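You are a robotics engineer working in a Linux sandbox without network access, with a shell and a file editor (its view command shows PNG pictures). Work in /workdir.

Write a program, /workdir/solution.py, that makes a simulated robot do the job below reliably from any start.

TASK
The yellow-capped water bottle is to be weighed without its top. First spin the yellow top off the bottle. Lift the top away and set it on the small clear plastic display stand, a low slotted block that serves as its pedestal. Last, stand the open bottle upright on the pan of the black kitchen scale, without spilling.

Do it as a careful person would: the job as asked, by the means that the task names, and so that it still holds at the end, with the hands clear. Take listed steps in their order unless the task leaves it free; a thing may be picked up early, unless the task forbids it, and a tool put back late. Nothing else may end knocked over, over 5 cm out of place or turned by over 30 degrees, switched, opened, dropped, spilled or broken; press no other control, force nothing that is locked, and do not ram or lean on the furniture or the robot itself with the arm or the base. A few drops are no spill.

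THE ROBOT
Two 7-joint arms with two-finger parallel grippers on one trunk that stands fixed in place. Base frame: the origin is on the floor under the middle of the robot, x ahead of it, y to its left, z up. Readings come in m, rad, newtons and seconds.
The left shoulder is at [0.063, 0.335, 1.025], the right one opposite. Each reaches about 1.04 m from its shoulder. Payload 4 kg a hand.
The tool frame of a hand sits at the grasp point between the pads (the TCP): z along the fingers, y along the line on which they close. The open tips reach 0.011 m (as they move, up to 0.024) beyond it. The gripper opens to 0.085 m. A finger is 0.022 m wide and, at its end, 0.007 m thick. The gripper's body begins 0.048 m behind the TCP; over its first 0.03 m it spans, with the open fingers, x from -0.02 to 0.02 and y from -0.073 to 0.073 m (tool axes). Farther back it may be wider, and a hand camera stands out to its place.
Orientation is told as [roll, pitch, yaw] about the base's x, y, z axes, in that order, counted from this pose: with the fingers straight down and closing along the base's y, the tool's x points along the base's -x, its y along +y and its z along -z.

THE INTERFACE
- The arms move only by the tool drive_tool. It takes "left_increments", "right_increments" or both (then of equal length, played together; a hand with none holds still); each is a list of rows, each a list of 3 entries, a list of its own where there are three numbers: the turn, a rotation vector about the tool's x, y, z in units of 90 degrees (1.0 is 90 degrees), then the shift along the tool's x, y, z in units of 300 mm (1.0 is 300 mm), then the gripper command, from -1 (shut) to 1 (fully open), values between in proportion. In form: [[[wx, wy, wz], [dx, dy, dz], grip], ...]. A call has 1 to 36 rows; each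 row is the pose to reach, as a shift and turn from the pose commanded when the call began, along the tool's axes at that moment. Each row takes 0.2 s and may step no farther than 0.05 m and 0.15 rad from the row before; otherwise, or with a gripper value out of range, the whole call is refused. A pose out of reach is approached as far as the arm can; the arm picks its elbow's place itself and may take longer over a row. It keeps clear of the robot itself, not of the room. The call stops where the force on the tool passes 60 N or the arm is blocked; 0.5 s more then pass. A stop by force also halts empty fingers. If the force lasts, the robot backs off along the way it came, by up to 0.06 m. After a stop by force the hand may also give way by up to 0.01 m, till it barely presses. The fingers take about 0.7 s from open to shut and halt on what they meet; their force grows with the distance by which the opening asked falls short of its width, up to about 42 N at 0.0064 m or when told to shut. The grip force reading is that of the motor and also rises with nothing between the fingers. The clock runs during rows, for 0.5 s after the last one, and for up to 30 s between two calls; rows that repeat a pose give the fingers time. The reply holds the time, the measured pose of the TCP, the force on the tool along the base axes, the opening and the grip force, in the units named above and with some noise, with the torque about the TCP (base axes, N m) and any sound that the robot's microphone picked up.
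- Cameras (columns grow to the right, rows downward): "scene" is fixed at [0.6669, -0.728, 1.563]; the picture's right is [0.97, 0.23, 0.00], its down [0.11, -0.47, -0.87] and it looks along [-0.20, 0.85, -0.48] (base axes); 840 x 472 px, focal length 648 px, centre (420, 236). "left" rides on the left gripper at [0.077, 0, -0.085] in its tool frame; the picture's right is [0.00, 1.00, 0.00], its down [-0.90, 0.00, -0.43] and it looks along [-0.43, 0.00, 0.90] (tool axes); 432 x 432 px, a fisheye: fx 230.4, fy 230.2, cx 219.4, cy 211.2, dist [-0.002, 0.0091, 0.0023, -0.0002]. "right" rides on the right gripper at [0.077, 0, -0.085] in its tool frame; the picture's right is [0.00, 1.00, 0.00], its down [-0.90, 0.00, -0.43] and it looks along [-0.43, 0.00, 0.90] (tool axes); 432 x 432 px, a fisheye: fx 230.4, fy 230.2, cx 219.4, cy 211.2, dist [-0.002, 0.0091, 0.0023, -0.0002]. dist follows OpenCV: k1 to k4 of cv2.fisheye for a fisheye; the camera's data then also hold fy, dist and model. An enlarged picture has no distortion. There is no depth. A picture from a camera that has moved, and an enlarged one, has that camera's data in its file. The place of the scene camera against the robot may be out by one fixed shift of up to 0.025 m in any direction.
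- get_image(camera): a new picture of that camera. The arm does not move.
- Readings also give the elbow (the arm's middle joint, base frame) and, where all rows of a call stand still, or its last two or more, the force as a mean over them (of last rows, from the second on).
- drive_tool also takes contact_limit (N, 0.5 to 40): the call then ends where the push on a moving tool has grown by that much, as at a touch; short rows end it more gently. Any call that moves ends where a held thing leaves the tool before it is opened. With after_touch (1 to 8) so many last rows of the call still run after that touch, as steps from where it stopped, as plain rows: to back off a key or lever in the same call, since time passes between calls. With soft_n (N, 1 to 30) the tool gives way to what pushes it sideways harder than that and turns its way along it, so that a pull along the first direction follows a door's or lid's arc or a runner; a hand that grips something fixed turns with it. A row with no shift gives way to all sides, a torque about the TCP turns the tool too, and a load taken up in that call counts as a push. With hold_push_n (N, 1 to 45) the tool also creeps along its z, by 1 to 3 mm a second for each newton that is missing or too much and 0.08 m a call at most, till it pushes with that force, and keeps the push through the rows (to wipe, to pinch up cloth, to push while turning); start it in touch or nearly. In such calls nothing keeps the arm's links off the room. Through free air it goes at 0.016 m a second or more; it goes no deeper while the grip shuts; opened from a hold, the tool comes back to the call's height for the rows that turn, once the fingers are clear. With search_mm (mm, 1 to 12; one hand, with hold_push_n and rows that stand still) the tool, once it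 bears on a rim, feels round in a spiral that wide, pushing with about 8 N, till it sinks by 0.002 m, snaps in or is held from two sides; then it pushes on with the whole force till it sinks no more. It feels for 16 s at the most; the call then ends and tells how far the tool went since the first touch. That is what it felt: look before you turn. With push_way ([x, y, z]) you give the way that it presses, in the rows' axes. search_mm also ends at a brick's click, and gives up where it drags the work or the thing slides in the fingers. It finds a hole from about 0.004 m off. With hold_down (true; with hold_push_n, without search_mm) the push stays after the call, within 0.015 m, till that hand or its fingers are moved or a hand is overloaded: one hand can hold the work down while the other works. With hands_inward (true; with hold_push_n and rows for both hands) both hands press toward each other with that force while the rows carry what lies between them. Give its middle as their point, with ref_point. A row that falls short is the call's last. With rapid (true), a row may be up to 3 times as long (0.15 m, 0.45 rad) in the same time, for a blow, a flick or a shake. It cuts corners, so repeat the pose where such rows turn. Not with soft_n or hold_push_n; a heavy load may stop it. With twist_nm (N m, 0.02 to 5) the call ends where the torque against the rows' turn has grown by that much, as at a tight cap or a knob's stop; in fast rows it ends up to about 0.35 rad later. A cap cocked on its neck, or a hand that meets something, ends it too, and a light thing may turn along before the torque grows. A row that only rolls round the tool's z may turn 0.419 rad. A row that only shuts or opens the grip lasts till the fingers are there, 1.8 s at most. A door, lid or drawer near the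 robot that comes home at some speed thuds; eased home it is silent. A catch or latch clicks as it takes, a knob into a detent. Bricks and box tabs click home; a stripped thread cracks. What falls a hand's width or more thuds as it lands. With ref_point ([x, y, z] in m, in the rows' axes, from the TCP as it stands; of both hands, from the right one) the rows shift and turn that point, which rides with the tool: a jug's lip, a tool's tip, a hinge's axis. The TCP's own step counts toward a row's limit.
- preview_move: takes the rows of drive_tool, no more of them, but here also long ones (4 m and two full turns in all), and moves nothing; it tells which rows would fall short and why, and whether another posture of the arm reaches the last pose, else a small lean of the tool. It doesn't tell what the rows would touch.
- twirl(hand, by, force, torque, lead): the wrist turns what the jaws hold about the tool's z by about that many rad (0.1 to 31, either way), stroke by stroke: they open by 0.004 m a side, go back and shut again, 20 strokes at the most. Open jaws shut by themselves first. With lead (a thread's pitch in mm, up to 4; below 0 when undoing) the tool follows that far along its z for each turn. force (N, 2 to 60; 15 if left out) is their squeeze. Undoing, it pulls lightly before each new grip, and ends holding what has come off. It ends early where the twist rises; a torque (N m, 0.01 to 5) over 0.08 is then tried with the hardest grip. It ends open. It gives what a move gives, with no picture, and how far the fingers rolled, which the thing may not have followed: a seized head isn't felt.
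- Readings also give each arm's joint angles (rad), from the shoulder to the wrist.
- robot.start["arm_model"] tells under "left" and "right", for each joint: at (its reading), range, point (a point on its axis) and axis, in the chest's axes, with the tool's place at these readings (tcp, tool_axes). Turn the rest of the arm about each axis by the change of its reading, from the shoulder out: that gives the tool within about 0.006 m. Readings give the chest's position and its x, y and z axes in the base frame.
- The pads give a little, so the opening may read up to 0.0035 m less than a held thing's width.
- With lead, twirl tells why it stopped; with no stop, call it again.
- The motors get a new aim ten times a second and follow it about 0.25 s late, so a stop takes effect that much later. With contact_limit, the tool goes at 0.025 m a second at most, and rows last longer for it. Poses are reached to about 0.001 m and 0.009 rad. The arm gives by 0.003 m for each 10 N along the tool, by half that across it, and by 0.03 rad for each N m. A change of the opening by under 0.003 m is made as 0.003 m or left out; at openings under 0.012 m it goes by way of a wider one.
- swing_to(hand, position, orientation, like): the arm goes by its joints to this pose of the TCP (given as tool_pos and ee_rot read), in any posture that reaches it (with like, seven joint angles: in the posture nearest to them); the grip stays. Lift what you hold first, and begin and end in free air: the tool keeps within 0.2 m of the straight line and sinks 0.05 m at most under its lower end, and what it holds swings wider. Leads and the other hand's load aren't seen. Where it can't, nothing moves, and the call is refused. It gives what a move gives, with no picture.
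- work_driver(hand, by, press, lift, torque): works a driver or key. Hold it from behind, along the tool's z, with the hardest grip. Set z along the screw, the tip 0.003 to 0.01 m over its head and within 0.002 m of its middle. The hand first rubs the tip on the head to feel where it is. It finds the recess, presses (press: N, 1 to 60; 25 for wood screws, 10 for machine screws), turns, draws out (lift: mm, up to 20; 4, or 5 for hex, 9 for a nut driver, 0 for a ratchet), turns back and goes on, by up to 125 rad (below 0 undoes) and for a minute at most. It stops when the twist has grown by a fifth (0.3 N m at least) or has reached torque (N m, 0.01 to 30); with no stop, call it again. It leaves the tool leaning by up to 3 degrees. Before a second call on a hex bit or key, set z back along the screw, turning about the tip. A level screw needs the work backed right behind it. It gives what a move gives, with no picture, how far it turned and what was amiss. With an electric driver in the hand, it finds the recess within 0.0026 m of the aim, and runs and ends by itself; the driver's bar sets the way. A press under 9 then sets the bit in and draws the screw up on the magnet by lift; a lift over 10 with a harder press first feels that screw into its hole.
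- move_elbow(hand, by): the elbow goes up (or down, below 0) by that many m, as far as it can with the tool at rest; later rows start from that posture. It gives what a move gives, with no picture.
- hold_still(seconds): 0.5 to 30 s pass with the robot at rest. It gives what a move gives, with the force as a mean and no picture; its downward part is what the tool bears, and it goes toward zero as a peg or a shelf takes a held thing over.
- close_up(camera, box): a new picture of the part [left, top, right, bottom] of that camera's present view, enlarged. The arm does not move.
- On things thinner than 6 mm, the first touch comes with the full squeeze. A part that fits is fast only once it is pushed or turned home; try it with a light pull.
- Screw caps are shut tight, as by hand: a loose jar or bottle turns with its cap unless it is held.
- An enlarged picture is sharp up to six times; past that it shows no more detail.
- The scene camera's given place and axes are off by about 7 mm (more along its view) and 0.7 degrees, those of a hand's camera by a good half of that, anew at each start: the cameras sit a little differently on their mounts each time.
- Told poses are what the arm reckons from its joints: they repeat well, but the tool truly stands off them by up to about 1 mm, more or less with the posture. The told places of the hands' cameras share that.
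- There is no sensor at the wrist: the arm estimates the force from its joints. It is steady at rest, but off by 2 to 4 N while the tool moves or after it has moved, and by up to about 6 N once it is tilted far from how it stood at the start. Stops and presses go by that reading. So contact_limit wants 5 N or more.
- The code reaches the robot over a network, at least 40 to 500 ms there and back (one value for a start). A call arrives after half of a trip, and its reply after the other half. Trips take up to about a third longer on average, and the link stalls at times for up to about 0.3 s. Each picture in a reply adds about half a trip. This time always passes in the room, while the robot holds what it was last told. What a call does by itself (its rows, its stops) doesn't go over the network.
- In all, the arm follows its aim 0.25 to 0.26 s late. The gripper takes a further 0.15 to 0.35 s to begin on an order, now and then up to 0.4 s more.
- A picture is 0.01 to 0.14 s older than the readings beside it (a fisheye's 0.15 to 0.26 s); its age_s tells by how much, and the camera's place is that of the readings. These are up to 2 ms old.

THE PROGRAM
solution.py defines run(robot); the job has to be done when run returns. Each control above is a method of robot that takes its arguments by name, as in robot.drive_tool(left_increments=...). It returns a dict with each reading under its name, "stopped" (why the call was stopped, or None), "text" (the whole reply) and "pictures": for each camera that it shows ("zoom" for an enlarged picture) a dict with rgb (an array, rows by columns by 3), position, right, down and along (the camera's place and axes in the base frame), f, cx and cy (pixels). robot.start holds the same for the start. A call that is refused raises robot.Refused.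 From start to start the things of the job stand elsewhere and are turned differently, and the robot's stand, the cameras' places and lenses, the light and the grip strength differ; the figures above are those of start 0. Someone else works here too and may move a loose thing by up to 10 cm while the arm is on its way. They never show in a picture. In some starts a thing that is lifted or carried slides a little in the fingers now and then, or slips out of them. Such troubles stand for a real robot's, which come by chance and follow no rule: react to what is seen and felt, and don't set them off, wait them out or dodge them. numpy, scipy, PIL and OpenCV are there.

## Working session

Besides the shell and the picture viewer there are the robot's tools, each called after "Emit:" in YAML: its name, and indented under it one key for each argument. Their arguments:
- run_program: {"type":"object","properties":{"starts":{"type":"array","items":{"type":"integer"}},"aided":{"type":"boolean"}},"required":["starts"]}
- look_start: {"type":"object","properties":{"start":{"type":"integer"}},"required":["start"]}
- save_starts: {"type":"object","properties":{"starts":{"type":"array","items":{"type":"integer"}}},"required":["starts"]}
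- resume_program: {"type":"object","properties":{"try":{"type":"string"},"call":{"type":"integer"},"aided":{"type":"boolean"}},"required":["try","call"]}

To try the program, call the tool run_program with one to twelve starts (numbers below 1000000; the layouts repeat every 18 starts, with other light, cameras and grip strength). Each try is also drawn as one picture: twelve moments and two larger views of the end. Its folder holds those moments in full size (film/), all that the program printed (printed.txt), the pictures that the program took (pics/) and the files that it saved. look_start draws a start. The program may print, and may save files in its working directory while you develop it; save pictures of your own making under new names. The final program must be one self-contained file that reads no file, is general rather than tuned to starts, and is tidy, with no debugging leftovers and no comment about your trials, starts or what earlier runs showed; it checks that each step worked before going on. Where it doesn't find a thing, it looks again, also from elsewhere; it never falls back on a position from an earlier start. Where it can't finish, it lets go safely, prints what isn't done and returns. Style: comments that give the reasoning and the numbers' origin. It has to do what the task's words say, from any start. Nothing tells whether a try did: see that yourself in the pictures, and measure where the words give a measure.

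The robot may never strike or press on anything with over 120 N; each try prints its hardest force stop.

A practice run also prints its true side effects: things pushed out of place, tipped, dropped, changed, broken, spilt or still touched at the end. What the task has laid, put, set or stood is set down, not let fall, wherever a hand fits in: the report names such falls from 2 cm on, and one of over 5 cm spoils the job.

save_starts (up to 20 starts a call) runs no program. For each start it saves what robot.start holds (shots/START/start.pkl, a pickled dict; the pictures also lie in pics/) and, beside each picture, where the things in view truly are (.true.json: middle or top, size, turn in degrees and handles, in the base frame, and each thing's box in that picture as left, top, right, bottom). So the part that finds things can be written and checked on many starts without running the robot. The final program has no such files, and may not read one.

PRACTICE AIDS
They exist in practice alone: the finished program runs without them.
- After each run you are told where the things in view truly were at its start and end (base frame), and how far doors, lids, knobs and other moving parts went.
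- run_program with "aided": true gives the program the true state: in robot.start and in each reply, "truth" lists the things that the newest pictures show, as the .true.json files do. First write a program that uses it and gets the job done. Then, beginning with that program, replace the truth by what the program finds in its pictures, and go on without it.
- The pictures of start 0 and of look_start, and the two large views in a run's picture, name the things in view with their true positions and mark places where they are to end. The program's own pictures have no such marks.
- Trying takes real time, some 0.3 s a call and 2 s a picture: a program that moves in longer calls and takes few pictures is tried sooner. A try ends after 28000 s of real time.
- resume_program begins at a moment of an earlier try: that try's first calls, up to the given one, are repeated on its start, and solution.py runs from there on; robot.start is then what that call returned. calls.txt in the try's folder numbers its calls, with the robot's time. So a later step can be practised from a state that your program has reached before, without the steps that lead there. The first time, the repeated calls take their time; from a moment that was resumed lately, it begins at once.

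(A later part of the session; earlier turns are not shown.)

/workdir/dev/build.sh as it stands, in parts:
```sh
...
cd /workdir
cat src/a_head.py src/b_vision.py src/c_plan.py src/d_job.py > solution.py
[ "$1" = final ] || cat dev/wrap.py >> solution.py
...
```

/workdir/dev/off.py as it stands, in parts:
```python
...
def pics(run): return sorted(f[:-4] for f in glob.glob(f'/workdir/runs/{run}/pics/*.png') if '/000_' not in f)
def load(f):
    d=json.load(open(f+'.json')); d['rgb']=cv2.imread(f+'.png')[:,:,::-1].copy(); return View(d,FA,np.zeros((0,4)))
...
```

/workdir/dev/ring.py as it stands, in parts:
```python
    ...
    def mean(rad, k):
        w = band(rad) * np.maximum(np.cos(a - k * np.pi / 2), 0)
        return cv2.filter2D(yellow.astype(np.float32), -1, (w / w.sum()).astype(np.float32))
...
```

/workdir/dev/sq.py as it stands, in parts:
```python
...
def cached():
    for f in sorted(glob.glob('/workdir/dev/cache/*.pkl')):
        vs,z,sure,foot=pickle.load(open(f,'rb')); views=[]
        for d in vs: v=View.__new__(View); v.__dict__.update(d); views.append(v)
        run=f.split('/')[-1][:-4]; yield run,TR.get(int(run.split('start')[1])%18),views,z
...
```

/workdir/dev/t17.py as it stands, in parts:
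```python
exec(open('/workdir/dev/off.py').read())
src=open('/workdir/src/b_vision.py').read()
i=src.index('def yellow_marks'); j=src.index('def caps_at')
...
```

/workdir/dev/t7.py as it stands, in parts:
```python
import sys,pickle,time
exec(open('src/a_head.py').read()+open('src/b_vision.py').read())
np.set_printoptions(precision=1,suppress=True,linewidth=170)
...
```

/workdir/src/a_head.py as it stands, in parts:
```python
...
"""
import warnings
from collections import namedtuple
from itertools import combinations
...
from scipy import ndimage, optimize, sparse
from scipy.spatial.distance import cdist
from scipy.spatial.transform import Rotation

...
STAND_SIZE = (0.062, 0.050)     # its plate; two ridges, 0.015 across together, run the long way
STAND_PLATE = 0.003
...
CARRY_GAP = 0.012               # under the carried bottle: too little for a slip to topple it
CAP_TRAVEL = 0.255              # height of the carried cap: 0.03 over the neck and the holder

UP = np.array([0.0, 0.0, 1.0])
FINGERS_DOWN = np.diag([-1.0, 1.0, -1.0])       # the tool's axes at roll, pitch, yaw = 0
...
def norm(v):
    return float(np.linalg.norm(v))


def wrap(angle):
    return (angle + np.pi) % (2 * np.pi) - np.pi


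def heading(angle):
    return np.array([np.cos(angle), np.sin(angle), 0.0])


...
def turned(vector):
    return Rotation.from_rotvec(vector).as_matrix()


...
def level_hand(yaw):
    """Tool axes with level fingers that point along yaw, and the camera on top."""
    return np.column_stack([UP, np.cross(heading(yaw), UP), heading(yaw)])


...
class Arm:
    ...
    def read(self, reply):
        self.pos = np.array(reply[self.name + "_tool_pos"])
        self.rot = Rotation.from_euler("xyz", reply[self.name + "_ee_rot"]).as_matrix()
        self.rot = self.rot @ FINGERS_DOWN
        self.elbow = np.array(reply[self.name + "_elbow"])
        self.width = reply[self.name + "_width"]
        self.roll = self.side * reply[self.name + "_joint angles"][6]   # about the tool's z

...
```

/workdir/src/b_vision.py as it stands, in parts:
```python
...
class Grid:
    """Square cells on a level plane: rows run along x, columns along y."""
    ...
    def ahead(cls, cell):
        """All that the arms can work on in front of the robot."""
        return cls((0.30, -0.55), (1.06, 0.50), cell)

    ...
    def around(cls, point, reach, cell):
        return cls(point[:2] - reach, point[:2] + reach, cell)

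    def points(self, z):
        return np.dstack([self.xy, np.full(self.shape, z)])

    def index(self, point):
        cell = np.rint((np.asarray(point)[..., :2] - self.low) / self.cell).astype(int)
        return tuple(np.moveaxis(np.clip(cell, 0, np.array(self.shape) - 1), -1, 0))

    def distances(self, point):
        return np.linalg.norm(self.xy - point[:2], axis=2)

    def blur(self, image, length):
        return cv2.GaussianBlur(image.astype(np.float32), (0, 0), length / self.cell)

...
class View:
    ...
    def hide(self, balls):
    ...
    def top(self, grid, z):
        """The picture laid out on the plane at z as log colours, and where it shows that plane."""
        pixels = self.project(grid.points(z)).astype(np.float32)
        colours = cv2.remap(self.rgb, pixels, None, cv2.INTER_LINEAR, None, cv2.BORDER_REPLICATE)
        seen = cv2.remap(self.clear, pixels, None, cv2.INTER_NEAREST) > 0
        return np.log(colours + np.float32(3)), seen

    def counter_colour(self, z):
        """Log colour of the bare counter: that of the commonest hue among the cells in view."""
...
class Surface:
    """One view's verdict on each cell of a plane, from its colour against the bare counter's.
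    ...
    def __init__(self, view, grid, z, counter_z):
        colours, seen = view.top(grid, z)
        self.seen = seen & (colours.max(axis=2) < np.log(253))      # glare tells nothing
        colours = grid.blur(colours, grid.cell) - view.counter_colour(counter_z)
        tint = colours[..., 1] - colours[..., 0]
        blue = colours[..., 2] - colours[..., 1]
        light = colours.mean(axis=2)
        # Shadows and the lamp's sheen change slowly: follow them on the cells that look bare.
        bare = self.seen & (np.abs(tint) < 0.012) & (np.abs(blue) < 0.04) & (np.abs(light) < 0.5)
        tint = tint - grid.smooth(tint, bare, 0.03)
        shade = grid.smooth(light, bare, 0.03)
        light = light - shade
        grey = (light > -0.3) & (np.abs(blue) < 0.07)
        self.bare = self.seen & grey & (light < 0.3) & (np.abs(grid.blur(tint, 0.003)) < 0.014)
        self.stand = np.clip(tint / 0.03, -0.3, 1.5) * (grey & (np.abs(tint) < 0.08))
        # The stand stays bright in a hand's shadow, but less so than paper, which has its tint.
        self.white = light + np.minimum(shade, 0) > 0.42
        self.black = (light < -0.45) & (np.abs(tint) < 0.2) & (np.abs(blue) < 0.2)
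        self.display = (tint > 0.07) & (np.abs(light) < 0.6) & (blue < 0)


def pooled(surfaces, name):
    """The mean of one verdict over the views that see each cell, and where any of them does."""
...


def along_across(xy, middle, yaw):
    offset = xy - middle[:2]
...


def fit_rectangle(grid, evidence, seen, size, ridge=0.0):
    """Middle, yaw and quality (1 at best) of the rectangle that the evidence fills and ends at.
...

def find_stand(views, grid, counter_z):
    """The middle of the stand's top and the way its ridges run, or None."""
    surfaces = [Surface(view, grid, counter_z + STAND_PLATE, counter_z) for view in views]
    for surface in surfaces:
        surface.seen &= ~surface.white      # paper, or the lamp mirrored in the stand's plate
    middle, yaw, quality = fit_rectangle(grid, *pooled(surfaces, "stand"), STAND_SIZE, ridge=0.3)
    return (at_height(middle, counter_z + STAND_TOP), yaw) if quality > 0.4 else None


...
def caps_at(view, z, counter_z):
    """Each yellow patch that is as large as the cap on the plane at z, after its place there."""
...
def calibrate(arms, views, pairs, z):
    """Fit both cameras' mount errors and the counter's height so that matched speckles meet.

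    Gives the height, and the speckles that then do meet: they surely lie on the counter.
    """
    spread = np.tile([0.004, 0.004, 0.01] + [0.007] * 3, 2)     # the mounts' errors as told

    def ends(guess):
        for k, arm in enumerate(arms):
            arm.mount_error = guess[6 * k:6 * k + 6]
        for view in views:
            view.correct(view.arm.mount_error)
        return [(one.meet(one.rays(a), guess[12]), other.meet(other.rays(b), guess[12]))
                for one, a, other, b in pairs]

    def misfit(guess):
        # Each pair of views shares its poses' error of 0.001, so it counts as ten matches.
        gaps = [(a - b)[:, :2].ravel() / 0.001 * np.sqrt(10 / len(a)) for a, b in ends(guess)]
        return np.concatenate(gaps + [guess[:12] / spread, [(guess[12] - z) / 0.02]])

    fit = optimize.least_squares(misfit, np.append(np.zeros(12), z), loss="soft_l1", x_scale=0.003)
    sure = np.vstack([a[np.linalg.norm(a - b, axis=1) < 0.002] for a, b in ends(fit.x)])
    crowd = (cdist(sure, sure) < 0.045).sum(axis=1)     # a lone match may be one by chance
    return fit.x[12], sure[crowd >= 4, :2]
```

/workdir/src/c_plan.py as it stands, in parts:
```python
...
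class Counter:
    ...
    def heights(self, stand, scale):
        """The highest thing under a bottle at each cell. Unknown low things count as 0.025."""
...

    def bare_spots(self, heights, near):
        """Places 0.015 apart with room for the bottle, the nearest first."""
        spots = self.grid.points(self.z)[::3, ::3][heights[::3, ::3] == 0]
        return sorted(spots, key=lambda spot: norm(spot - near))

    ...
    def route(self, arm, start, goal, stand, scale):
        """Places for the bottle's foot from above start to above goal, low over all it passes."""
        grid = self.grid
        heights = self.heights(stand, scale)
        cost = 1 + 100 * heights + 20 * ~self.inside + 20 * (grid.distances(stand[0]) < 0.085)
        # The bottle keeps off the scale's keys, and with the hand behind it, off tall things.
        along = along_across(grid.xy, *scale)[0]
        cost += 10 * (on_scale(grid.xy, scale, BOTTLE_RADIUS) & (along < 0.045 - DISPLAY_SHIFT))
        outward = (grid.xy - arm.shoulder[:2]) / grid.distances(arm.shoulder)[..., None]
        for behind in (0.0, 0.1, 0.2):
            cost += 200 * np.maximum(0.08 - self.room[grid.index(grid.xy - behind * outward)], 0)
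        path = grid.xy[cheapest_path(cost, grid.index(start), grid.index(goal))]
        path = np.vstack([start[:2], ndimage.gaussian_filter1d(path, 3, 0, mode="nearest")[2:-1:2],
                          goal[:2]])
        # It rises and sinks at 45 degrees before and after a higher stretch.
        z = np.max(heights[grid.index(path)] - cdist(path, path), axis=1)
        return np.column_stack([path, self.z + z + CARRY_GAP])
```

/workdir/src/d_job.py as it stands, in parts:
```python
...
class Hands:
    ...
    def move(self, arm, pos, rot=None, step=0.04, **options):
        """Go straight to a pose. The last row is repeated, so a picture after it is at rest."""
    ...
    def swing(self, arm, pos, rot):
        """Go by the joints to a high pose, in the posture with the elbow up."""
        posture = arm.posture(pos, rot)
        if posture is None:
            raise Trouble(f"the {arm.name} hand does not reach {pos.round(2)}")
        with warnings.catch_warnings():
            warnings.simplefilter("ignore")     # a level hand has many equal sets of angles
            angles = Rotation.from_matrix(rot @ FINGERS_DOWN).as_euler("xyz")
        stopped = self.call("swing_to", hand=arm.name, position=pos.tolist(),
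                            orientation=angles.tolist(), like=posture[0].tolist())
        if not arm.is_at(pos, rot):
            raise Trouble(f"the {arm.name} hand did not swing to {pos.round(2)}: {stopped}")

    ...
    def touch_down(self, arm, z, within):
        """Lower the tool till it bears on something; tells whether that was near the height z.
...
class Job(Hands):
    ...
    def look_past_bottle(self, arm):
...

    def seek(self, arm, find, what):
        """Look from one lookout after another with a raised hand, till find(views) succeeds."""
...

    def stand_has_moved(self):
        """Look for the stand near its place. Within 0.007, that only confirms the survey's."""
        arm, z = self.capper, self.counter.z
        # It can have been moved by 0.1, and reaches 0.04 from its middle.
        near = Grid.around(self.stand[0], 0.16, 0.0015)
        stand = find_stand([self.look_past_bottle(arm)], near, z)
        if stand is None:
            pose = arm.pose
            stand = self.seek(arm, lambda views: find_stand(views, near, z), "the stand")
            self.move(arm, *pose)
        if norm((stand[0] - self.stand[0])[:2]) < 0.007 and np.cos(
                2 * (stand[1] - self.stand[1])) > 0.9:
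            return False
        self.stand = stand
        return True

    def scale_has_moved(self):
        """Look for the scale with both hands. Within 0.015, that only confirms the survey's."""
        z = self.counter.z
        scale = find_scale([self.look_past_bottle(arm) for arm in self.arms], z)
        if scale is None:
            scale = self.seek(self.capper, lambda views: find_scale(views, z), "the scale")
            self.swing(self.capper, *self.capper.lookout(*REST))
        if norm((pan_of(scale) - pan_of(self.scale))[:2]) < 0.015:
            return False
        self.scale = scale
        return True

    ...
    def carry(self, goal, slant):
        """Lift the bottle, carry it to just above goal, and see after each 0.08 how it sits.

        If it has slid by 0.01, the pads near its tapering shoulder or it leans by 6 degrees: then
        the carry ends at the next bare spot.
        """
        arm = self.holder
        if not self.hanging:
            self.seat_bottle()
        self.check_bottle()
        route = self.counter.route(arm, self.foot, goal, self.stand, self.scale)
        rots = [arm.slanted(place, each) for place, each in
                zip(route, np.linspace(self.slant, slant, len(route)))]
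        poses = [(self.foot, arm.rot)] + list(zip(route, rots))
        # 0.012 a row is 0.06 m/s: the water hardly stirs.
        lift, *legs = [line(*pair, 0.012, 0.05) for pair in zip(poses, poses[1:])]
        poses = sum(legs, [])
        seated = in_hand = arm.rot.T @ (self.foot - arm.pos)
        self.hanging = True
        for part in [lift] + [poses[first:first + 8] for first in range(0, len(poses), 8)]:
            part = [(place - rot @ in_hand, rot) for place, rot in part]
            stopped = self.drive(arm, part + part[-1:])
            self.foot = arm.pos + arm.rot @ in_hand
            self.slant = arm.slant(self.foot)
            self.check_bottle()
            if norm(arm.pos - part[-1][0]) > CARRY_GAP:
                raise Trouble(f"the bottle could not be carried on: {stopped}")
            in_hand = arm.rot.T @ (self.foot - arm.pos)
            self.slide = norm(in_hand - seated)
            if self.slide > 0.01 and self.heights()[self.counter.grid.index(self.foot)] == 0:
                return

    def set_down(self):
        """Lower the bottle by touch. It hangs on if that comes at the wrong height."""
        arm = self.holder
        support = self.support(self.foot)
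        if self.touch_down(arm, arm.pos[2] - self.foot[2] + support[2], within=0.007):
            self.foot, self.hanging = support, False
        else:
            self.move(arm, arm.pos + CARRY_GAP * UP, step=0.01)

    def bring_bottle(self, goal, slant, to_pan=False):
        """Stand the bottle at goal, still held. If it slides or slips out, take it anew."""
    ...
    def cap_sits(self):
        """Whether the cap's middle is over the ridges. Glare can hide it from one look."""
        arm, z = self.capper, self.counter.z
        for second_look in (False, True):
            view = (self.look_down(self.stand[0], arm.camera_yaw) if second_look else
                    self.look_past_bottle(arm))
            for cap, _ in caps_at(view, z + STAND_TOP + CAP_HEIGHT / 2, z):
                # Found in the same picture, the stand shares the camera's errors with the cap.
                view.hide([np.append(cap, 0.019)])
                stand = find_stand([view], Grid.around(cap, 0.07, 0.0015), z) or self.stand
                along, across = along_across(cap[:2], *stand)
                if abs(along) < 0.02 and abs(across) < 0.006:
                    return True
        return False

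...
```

View /workdir/dev/m.png

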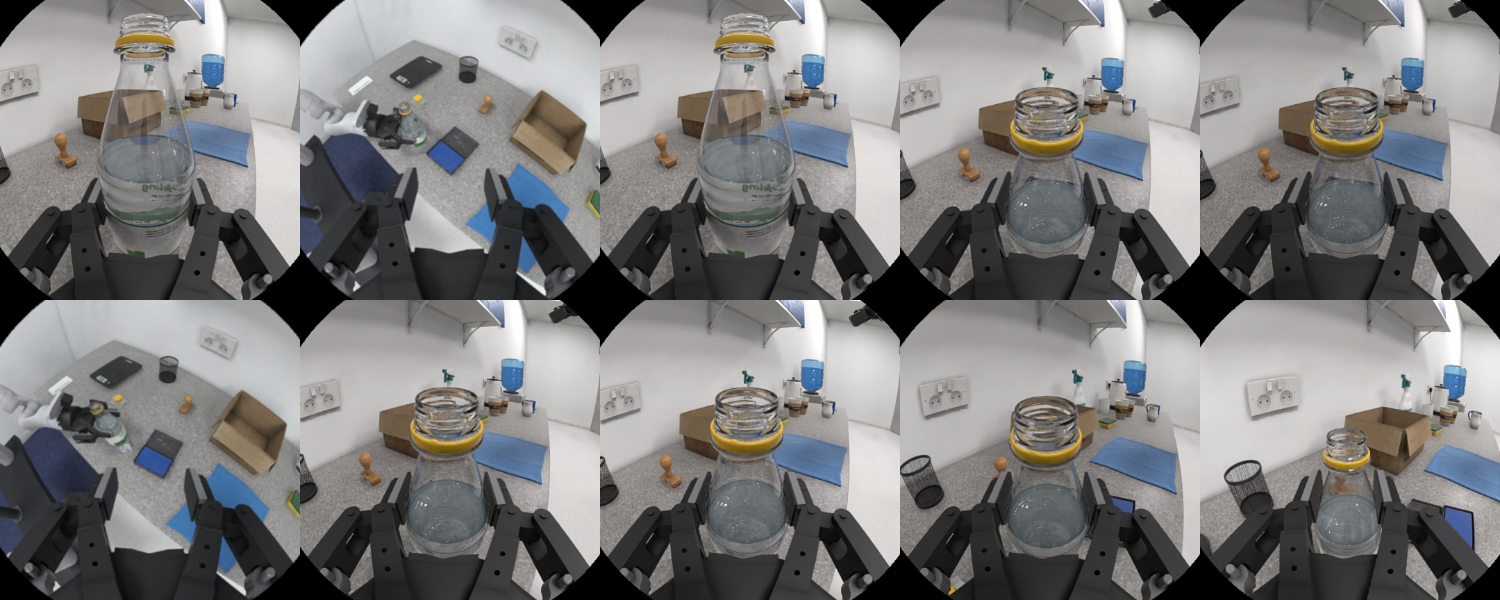

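```bash
cd /workdir; cat > dev/sub.py <<'E'
def sub(f,*pairs):
    s=open(f).read()
    for a,b in pairs:
        assert s.count(a)==1,a
        s=s.replace(a,b)
    open(f,'w').write(s)
E
python3 - <<'E'
import sys; sys.path.insert(0,'dev')
from sub import sub
sub('src/a_head.py',("import warnings\n",""),
("from scipy.spatial.distance import cdist\n","from scipy.spatial import KDTree\nfrom scipy.spatial.distance import cdist\n"),
('''    """Tool axes with level fingers that point along yaw, and the camera on top."""
    return np.column_stack([UP, np.cross(heading(yaw), UP), heading(yaw)])
''','''    """Tool axes with the fingers along yaw and the camera on top.

    The fingers dip by 0.03: exactly level, the roll and yaw readings can't be told apart.
    """
    return np.column_stack([UP, np.cross(heading(yaw), UP), heading(yaw)]) @ turned([0, -0.03, 0])
'''))
sub('src/b_vision.py',
('''def find_stand(views, grid, counter_z):
    """The middle of the stand's top and the way its ridges run, or None."""
    surfaces = [Surface(view, grid, counter_z + STAND_PLATE, counter_z) for view in views]
    for surface in surfaces:
        surface.seen &= ~surface.white      # paper, or the lamp mirrored in the stand's plate
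    middle, yaw, quality = fit_rectangle(grid, *pooled(surfaces, "stand"), STAND_SIZE, ridge=0.3)
''','''def find_stand(views, grid, counter_z, expected=None):
    """The middle of the stand's top and the way its ridges run, or None.

    Its plate mirrors the lamp into some views. The median outvotes them, and where the stand is
    expected, white is taken for glare, which tells nothing.
    """
    surfaces = [Surface(view, grid, counter_z + STAND_PLATE, counter_z) for view in views]
    unseen = np.array([~surface.seen for surface in surfaces])
    if expected is not None:
        unseen |= [surface.white for surface in surfaces] & (grid.distances(expected) < 0.04)
    evidence = np.ma.median(np.ma.array([surface.stand for surface in surfaces], mask=unseen), 0)
    middle, yaw, quality = fit_rectangle(grid, evidence.filled(0), ~unseen.all(axis=0), STAND_SIZE,
                                         ridge=0.3)
'''),
('''        self.stand = np.clip(tint / 0.03, -0.3, 1.5) * (grey & (np.abs(tint) < 0.08))
        # The stand stays bright in a hand's shadow, but less so than paper, which has its tint.
        self.white = light + np.minimum(shade, 0) > 0.42
''','''        # The stand stays bright in a hand's shadow, but less so than paper, which has its tint.
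        self.white = light + np.minimum(shade, 0) > 0.42
        self.stand = np.clip(tint / 0.03, -0.3, 1.5) * (grey & ~self.white & (np.abs(tint) < 0.08))
'''),
('''    crowd = (cdist(sure, sure) < 0.045).sum(axis=1)     # a lone match may be one by chance
    return fit.x[12], sure[crowd >= 4, :2]''','''    crowd = KDTree(sure).query_ball_point(sure, 0.045, return_length=True)
    return fit.x[12], sure[crowd >= 4, :2]      # a lone match may be one by chance'''))
sub('src/c_plan.py',
('''    def bare_spots(self, heights, near):
        """Places 0.015 apart with room for the bottle, the nearest first."""
        spots = self.grid.points(self.z)[::3, ::3][heights[::3, ::3] == 0]
''','''    def roomy(self, heights):
        """Where a bottle has 0.015 more room around it than it needs."""
        return ndimage.distance_transform_edt(heights == 0) * self.grid.cell > 0.015

    def bare_spots(self, heights, near):
        """Roomy places 0.015 apart, the nearest first."""
        spots = self.grid.points(self.z)[::3, ::3][self.roomy(heights)[::3, ::3]]
'''),
('''        cost = 1 + 100 * heights + 20 * ~self.inside + 20 * (grid.distances(stand[0]) < 0.085)
''','''        cost = 1 + 100 * heights + ~self.roomy(heights) + 20 * ~self.inside
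        cost += 20 * (grid.distances(stand[0]) < 0.085)
'''),
('''        # It rises and sinks at 45 degrees before and after a higher stretch.
''','''        # It rises and sinks at 45 degrees before and after a higher stretch. A thing that is only
        # close by at the start is no reason to rise: the higher it hangs, the worse a slip.
        close = grid.distances(start) < 0.015
        heights[close] = np.minimum(heights[close], max(start[2] - self.z, 0))
'''))
sub('src/d_job.py',
('''        with warnings.catch_warnings():
            warnings.simplefilter("ignore")     # a level hand has many equal sets of angles
            angles = Rotation.from_matrix(rot @ FINGERS_DOWN).as_euler("xyz")
''','''        angles = Rotation.from_matrix(rot @ FINGERS_DOWN).as_euler("xyz")
'''),
('''        """Lower the bottle by touch. It hangs on if that comes at the wrong height."""
        arm = self.holder
        support = self.support(self.foot)
        if self.touch_down(arm, arm.pos[2] - self.foot[2] + support[2], within=0.007):
''','''        """Lower the bottle by touch. It hangs on if that comes at the wrong height.

        One that has slid far may stand already and give no touch; it is not lifted so again.
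        """
        arm = self.holder
        support = self.support(self.foot)
        touched = self.touch_down(arm, arm.pos[2] - self.foot[2] + support[2], within=0.007)
        if touched or self.slide > FAR_SLIDE:
'''),
("if self.slide > 0.01 and self.heights()[self.counter.grid.index(self.foot)] == 0:\n                return\n",
 "bare = self.heights()[self.counter.grid.index(self.foot)] == 0\n            if self.slide > FAR_SLIDE and (bare or number == 0):\n                return\n"),
("        for part in [lift] + [poses[first:first + 8] for first in range(0, len(poses), 8)]:\n",
 "        parts = [lift] + [poses[first:first + 8] for first in range(0, len(poses), 8)]\n        for number, part in enumerate(parts):\n"),
('''        If it has slid by 0.01, the pads near its tapering shoulder or it leans by 6 degrees: then
        the carry ends at the next bare spot.
''','''        If it has slid far, the carry ends where it began or at the next bare spot.
'''),
("stand = find_stand([view], Grid.around(cap, 0.07, 0.0015), z) or self.stand","stand = find_stand([view], Grid.around(cap, 0.07, 0.0015), z, cap) or self.stand"))
sub('src/a_head.py',("CAP_TRAVEL = 0.255 ","FAR_SLIDE = 0.01                # then the pads near the bottle's shoulder, or it leans by 0.1\nCAP_TRAVEL = 0.255 "))
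s=open('src/d_job.py').read()
a=s.index("    def stand_has_moved"); b=s.index("    def scale_has_moved")
s=s[:a]+'''    def stand_has_moved(self):
        """Look for the stand near its place. One view can confirm that; it takes three to move it."""
        arm, z = self.capper, self.counter.z
        # It can have been moved by 0.1, and reaches 0.04 from its middle.
        near = Grid.around(self.stand[0], 0.16, 0.0015)

        def in_place(stand):
            return (stand is not None and norm((stand[0] - self.stand[0])[:2]) < 0.007
                    and np.cos(2 * (stand[1] - self.stand[1])) > 0.9)

        pose, view = arm.pose, self.look_past_bottle(arm)
        if in_place(find_stand([view], near, z, self.stand[0])):
            return False
        stand = self.seek(arm, lambda views: find_stand([view] + views, near, z), "the stand")
        self.move(arm, *pose)
        if in_place(stand):
            return False
        self.stand = stand
        return True

'''+s[b:]
open('src/d_job.py','w').write(s)
E
cat > dev/sq3.py <<'E'
import sys; sys.path.insert(0,'dev')
from sq import *
import off
Q=[]
def fr(*a,f=fit_rectangle,**k): r=f(*a,**k); Q.append(r); return r
off.fit_rectangle=fr
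print(level_hand(0.0))
g=Grid.ahead(0.002); R=[]
for run,t,views,z in cached():
    c=np.array(t['centre']); row=[]
    find_stand(views,g,z); m,y,q=Q[-1]
    row+=[q,norm(m-c[:2])*1000,abs(np.degrees(wrap(2*(y-np.radians(t['yaw'])))/2))]
    for v in views: v.hide([np.append(c,0.055)])
    find_stand(views,g,z); row.append(Q[-1][2]); m2=Q[-1][0]
    R.append(row)
    if row[0]<0.85 or row[3]>0.15: print(run,np.round(row,2),m2)
R=np.array(R); print('min',R.min(0)); print('med',np.median(R,0)); print('max',R.max(0))
E
OMP_NUM_THREADS=1 OPENBLAS_NUM_THREADS=1 python3 dev/sq3.py
```

```text
[[ 0.03  0.    1.  ]
 [ 0.   -1.    0.  ]
 [ 1.    0.   -0.03]]
009_start19 [1.09 0.81 1.52 0.23] [0.488 0.332]
009_start22 [1.03 0.9  0.25 0.25] [0.488 0.33 ]
009_start31 [1.16 0.95 0.13 0.37] [0.54  0.282]
011_start37 [1.12 1.29 0.37 0.21] [0.482 0.316]
011_start47 [0.84 1.65 0.32 0.13] [0.49  0.232]
012_start37 [1.12 1.35 0.26 0.23] [0.484 0.322]
017_start22 [1.02 0.8  0.52 0.23] [0.55  0.332]
017_start27 [1.16 0.84 0.31 0.28] [0.49 0.33]
020_start100 [1.06 2.02 0.94 0.5 ] [0.552 0.334]
020_start101 [1.01 1.45 0.85 0.25] [0.49  0.232]
020_start105 [1.08 0.05 0.82 0.37] [0.538 0.28 ]
021_start201 [1.11 0.9  0.02 0.18] [0.55 0.33]
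021_start205 [1.09 2.27 0.3  0.21] [0.6   0.332]
021_start206 [1.12 1.88 0.14 0.63] [0.604 0.334]
022_start211 [1.2  0.73 0.87 0.71] [0.602 0.282]
022_start215 [0.94 1.34 0.67 0.63] [0.608 0.32 ]
022_start216 [1.18 0.47 0.73 0.22] [0.552 0.38 ]
022_start217 [1.18 1.55 1.38 0.91] [0.488 0.33 ]
min [0.841 0.05  0.016 0.004]
med [1.078 0.904 0.563 0.019]
max [1.196 2.35  2.214 0.912]
```

```bash
cd /workdir; cat > dev/sq4.py <<'E'
import sys; sys.path.insert(0,'dev')
from sq import *
rows=[]; P={'022_start217':(.52,.32),'022_start211':(.57,.27),'022_start215':(.57,.32),'021_start206':(.57,.32)}
for run,t,views,z in cached():
    if run not in P: continue
    c=np.array(P[run]); g=Grid.around(c,0.1,0.002); row=[];row2=[]
    for v in views:
        s=Surface(v,g,z+STAND_PLATE,z); col=v.top(g,z+STAND_PLATE)[0]
        row.append(np.exp(col).clip(0,255).astype(np.uint8))
        e=np.dstack([(s.stand+0.3)/1.8*255]*3); e[s.white]=(255,0,0); e[~s.seen]=(0,0,160); row2.append(e.astype(np.uint8))
    rows+=[np.hstack([x[:100,:100] for x in row]+[x[:100,:100] for x in row2])]
cv2.imwrite('/workdir/dev/m.png',np.vstack(rows)[:,:,::-1])
# brightness against the view's counter colour, median over views: card against stand
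for run,t,views,z in cached():
    if run not in P: continue
    for name,c in (('card',np.array(P[run])),('stand',np.array(t['centre']))):
        g=Grid.around(c,0.015,0.002); o=[]
        for v in views:
            col,seen=v.top(g,z); 
            if seen.all(): o.append((col-v.counter_colour(z)).mean())
        print(run,name,np.round(o,2))
E
python3 dev/sq4.py
```

```text
021_start206 card [0.34 0.33 0.44 0.48 0.43]
021_start206 stand [0.04 0.03 0.13 0.   0.1  0.03]
022_start211 card [0.34 0.28 0.4  0.42 0.44 0.49 0.43]
022_start211 stand [0.06 0.16 0.04 0.16]
022_start215 card [0.44 0.36 0.33 0.32 0.5  0.41 0.42]
022_start215 stand [0.15 0.08 0.15 0.11 0.14 0.14]
022_start217 card [0.43 0.4  0.33 0.3  0.47 0.45 0.44]
022_start217 stand [0.14 0.1  0.1  0.11 0.53 0.07 0.06]
```

View /workdir/dev/m.png

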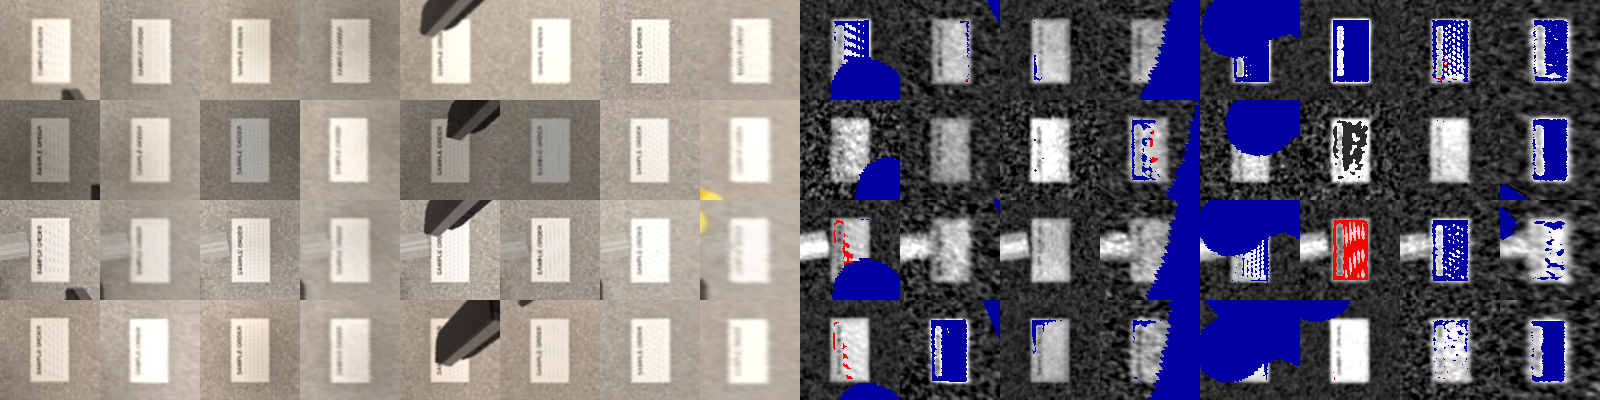

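```bash
cd /workdir; sed -i 's/        self.white = light + np.minimum(shade, 0) > 0.42/        self.L = light + np.minimum(shade, 0)\n&/' src/b_vision.py; cat > dev/sq5.py <<'E'
import sys; sys.path.insert(0,'dev')
from sq import *
CARD={}
for d in glob.glob('/workdir/shots/*'):
    n=int(d.split('/')[-1])%18
    for f in glob.glob(d+'/**/*.true.json',recursive=True):
        j=json.load(open(f)); j=j if isinstance(j,list) else j.get('things',j)
        for t in j:
            if t['name']=='index card': CARD[n]=t
print(len(CARD),list(CARD.values())[0])
A=[];B=[];AM=[];BM=[];N=[]
def stat(v,c,yaw,size,z):
    g=Grid.around(c,0.12,0.002); s=Surface(v,g,z+STAND_PLATE,z); seen=v.top(g,z)[1]
    al,ac=along_across(g.xy,c,yaw); m=(abs(al)<size[0]/2-0.005)&(abs(ac)<size[1]/2-0.005)
    if seen[m].all(): return g.blur(s.L,0.004)[m]
for run,t,views,z in cached():
    n=int(run.split('start')[1])%18; c=np.array(t['centre'])
    a=[x for x in (stat(v,c,np.radians(t['yaw']),t['size'],z) for v in views) if x is not None]
    A+=[np.percentile(x,90) for x in a]; AM.append(np.percentile(np.median(a,0),98))
    if n in CARD:
        k=CARD[n]; b=[x for x in (stat(v,np.array(k['centre']),np.radians(k['yaw']),k['size'],z) for v in views) if x is not None]
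        B+=[np.percentile(x,40) for x in b]; BM.append(np.percentile(np.median(b,0),40))
    for f in pics(run)[8:]:
        v=load(f)
        if norm((v.pos-c)[:2])<0.13 and v.pos[2]>1.2 and v.rot[2,2]<-0.6:
            x=stat(v,c,np.radians(t['yaw']),t['size'],z)
            if x is not None: N.append(np.percentile(x,80))
p=[0,2,10,50,90,95,98,100]
for name,x in (('stand views',A),('stand near',N),('stand median',AM),('card views',B),('card median',BM)): print(name,len(x),np.percentile(x,p))
E
OMP_NUM_THREADS=1 OPENBLAS_NUM_THREADS=1 python3 dev/sq5.py; sed -i '/self.L = /d' src/b_vision.py
```

```text
18 {'name': 'index card', 'centre': [0.52, 0.32, 0.911], 'size': [0.127, 0.076, 0.002], 'yaw': 180.0, 'tilt': 0, 'foot_top_z': [0.91, 0.912], 'box': [289, 199, 329, 249]}Traceback (most recent call last):
  File "/workdir/dev/sq5.py", line 24, in <module>
    v=load(f)
  File "/workdir/dev/off.py", line 7, in load
    d=json.load(open(f+'.json')); d['rgb']=cv2.imread(f+'.png')[:,:,::-1].copy(); return View(d,FA,np.zeros((0,4)))
                                                                                         ~~~~^^^^^^^^^^^^^^^^^^^^^^
  File "<string>", line 313, in __init__
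KeyError: 'fy'
```

```bash
cd /workdir; sed -i 's/        self.white = light + np.minimum(shade, 0) > 0.42/        self.L = light + np.minimum(shade, 0)\n&/' src/b_vision.py; sed -i 's/        v=load(f)/        if "scene" in f: continue\n        v=load(f)/' dev/sq5.py; OMP_NUM_THREADS=1 OPENBLAS_NUM_THREADS=1 python3 dev/sq5.py | tail -5; sed -i '/self.L = /d' src/b_vision.py
```

```text
stand views 314 [-0.041 -0.012  0.014  0.067  0.13   0.149  0.228  0.321]
stand near 121 [-0.345 -0.298 -0.008  0.072  0.186  0.249  0.327  0.363]
stand median 48 [0.02  0.024 0.044 0.061 0.104 0.11  0.118 0.12 ]
card views 274 [0.121 0.206 0.259 0.333 0.377 0.384 0.394 0.407]
card median 48 [0.254 0.265 0.285 0.343 0.367 0.372 0.387 0.389]
```

```bash
cd /workdir; python3 - <<'E'
import sys; sys.path.insert(0,'dev')
from sub import sub
sub('src/b_vision.py',('''        # The stand stays bright in a hand's shadow, but less so than paper, which has its tint.
        self.white = light + np.minimum(shade, 0) > 0.42
''','''        # Paper has the stand's tint, but is 0.3 brighter than the counter, the stand only 0.1.
        # In a hand's shadow the stand stays as bright.
        self.white = grid.blur(light + np.minimum(shade, 0), 0.004) > 0.18
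'''))
E
cat >> dev/sq3.py <<'E'
N=[]
for run,t,views,z in cached():
    c=np.array(t['centre'])
    for f in pics(run)[8:]:
        if "scene" in f: continue
        v=load(f)
        if norm((v.pos-c)[:2])<0.13 and v.pos[2]>1.2 and v.rot[2,2]<-0.6:
            caps=[p for p,_ in caps_at(v,z+0.02,z) if norm(p-c)<0.03]
            if caps: v.hide([np.append(caps[0],0.019)])
            find_stand([v],Grid.around(c,0.07 if caps else 0.16,0.0015),z,c); m,y,q=Q[-1]
            N.append([q,norm(m-c[:2])*1000,abs(np.degrees(wrap(2*(y-np.radians(t['yaw'])))/2))])
            if q<0.5 or N[-1][1]>9 or N[-1][2]>10: print(f[14:],bool(caps),np.round(N[-1],2))
print(len(N),np.percentile(N,[5,50,95],axis=0))
E
OMP_NUM_THREADS=1 OPENBLAS_NUM_THREADS=1 python3 dev/sq3.py | tail -n +4
```

```text
011_start47 [0.83 1.52 0.43 0.02] [0.44 0.05]
min [0.826 0.05  0.023 0.004]
med [1.078 0.927 0.597 0.009]
max [1.196 2.43  2.214 0.043]
009_start18/pics/066_right True [0.39 5.04 0.8 ]
009_start19/pics/080_right True [0.17 3.87 0.55]
009_start22/pics/070_right False [0.37 2.72 0.2 ]
009_start22/pics/077_right True [0.38 2.48 0.28]
009_start31/pics/081_right True [0.32 1.08 0.37]
009_start33/pics/125_right True [0.43 2.08 0.72]
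009_start34/pics/072_right True [0.4  6.48 0.42]
009_start35/pics/074_left True [0.33 0.72 1.1 ]
009_start38/pics/066_right True [0.37 3.03 2.94]
009_start39/pics/074_right True [0.28 5.34 1.27]
009_start42/pics/108_left True [0.37 2.65 0.52]
011_start37/pics/117_right True [ 0.54  9.36 12.98]
011_start37/pics/142_right False [ 0.42  9.59 13.92]
011_start37/pics/168_right False [ 1.05 10.55 11.37]
011_start37/pics/170_right False [ 1.05 10.51 12.51]
011_start37/pics/180_right False [ 0.52 12.67 15.29]
011_start37/pics/182_right False [ 0.5  11.59 13.29]
011_start37/pics/189_right False [  0.   271.25   2.  ]
011_start37/pics/199_right True [ 0.56  9.32 13.27]
011_start37/pics/209_right False [ 0.47 10.07  1.87]
011_start37/pics/211_right False [ 0.55 12.47  1.84]
011_start37/pics/217_right False [ -0.   256.46  21.96]
011_start37/pics/227_right True [0.55 9.17 0.6 ]
011_start37/pics/237_right False [ 0.51 15.44  1.85]
011_start37/pics/243_right False [ -0.   223.03  59.41]
011_start37/pics/253_right True [ 0.57 11.56  1.14]
011_start37/pics/263_right False [ 0.49 11.85  5.84]
011_start37/pics/269_right False [ -0.   256.46  21.96]
011_start37/pics/289_right False [ 0.47 14.08 23.26]
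011_start37/pics/291_right False [ 0.78 15.4  18.54]
011_start37/pics/297_right False [ -0.   290.87  76.3 ]
011_start47/pics/107_right True [0.42 2.69 0.17]
011_start47/pics/133_right True [0.44 4.08 5.63]
011_start47/pics/157_right True [0.44 4.21 5.54]
011_start47/pics/181_right True [0.37 5.05 7.38]
017_start22/pics/177_right False [  0.07 204.68  72.31]
017_start22/pics/183_right False [ -0.05 204.43  72.68]
017_start22/pics/190_right False [  0.04 203.28  69.89]
017_start22/pics/196_right False [ -0.   203.22  71.08]
017_start22/pics/203_right False [ -0.04 203.15  68.2 ]
017_start22/pics/210_right False [ -0.05 207.37  25.93]
017_start22/pics/216_right False [  0.03 207.25  27.85]
017_start22/pics/223_right False [  0.06 202.89  70.59]
017_start35/pics/147_left True [0.28 1.13 0.92]
020_start100/pics/107_right True [0.18 3.88 0.18]
020_start101/pics/084_right True [0.4  6.53 0.1 ]
020_start102/pics/079_right True [0.33 1.24 0.06]
020_start103/pics/060_right False [  1.24 131.84  20.7 ]
020_start103/pics/083_right True [0.31 0.8  0.73]
020_start104/pics/071_right False [  0.   256.98  21.51]
020_start104/pics/086_right True [0.37 5.82 0.49]
020_start105/pics/093_right True [0.44 5.9  0.93]
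021_start200/pics/064_right True [0.34 4.93 1.11]
021_start201/pics/073_right True [0.35 3.01 0.15]
021_start202/pics/068_right False [0.49 1.6  0.13]
021_start202/pics/075_right True [0.42 1.8  0.08]
021_start203/pics/076_right True [0.42 6.78 0.09]
021_start204/pics/111_left True [0.34 4.45 0.55]
021_start205/pics/081_right True [0.27 0.78 0.47]
021_start206/pics/077_right True [0.36 1.59 0.02]
021_start207/pics/078_right True [0.23 3.44 1.28]
021_start208/pics/088_left True [0.4  2.66 0.31]
022_start210/pics/065_right True [0.31 3.9  0.18]
022_start211/pics/080_right False [0.08 3.87 1.41]
022_start213/pics/090_right True [0.4  0.36 0.2 ]
022_start214/pics/071_right True [0.29 1.92 0.84]
022_start215/pics/073_left True [0.29 3.47 0.98]
022_start216/pics/066_right True [0.46 5.38 0.19]
022_start217/pics/083_right True [0.15 6.1  2.24]
121 [[  0.      0.789   0.082]
 [  0.522   4.451   0.761]
 [  1.084 207.367  68.2  ]]
```

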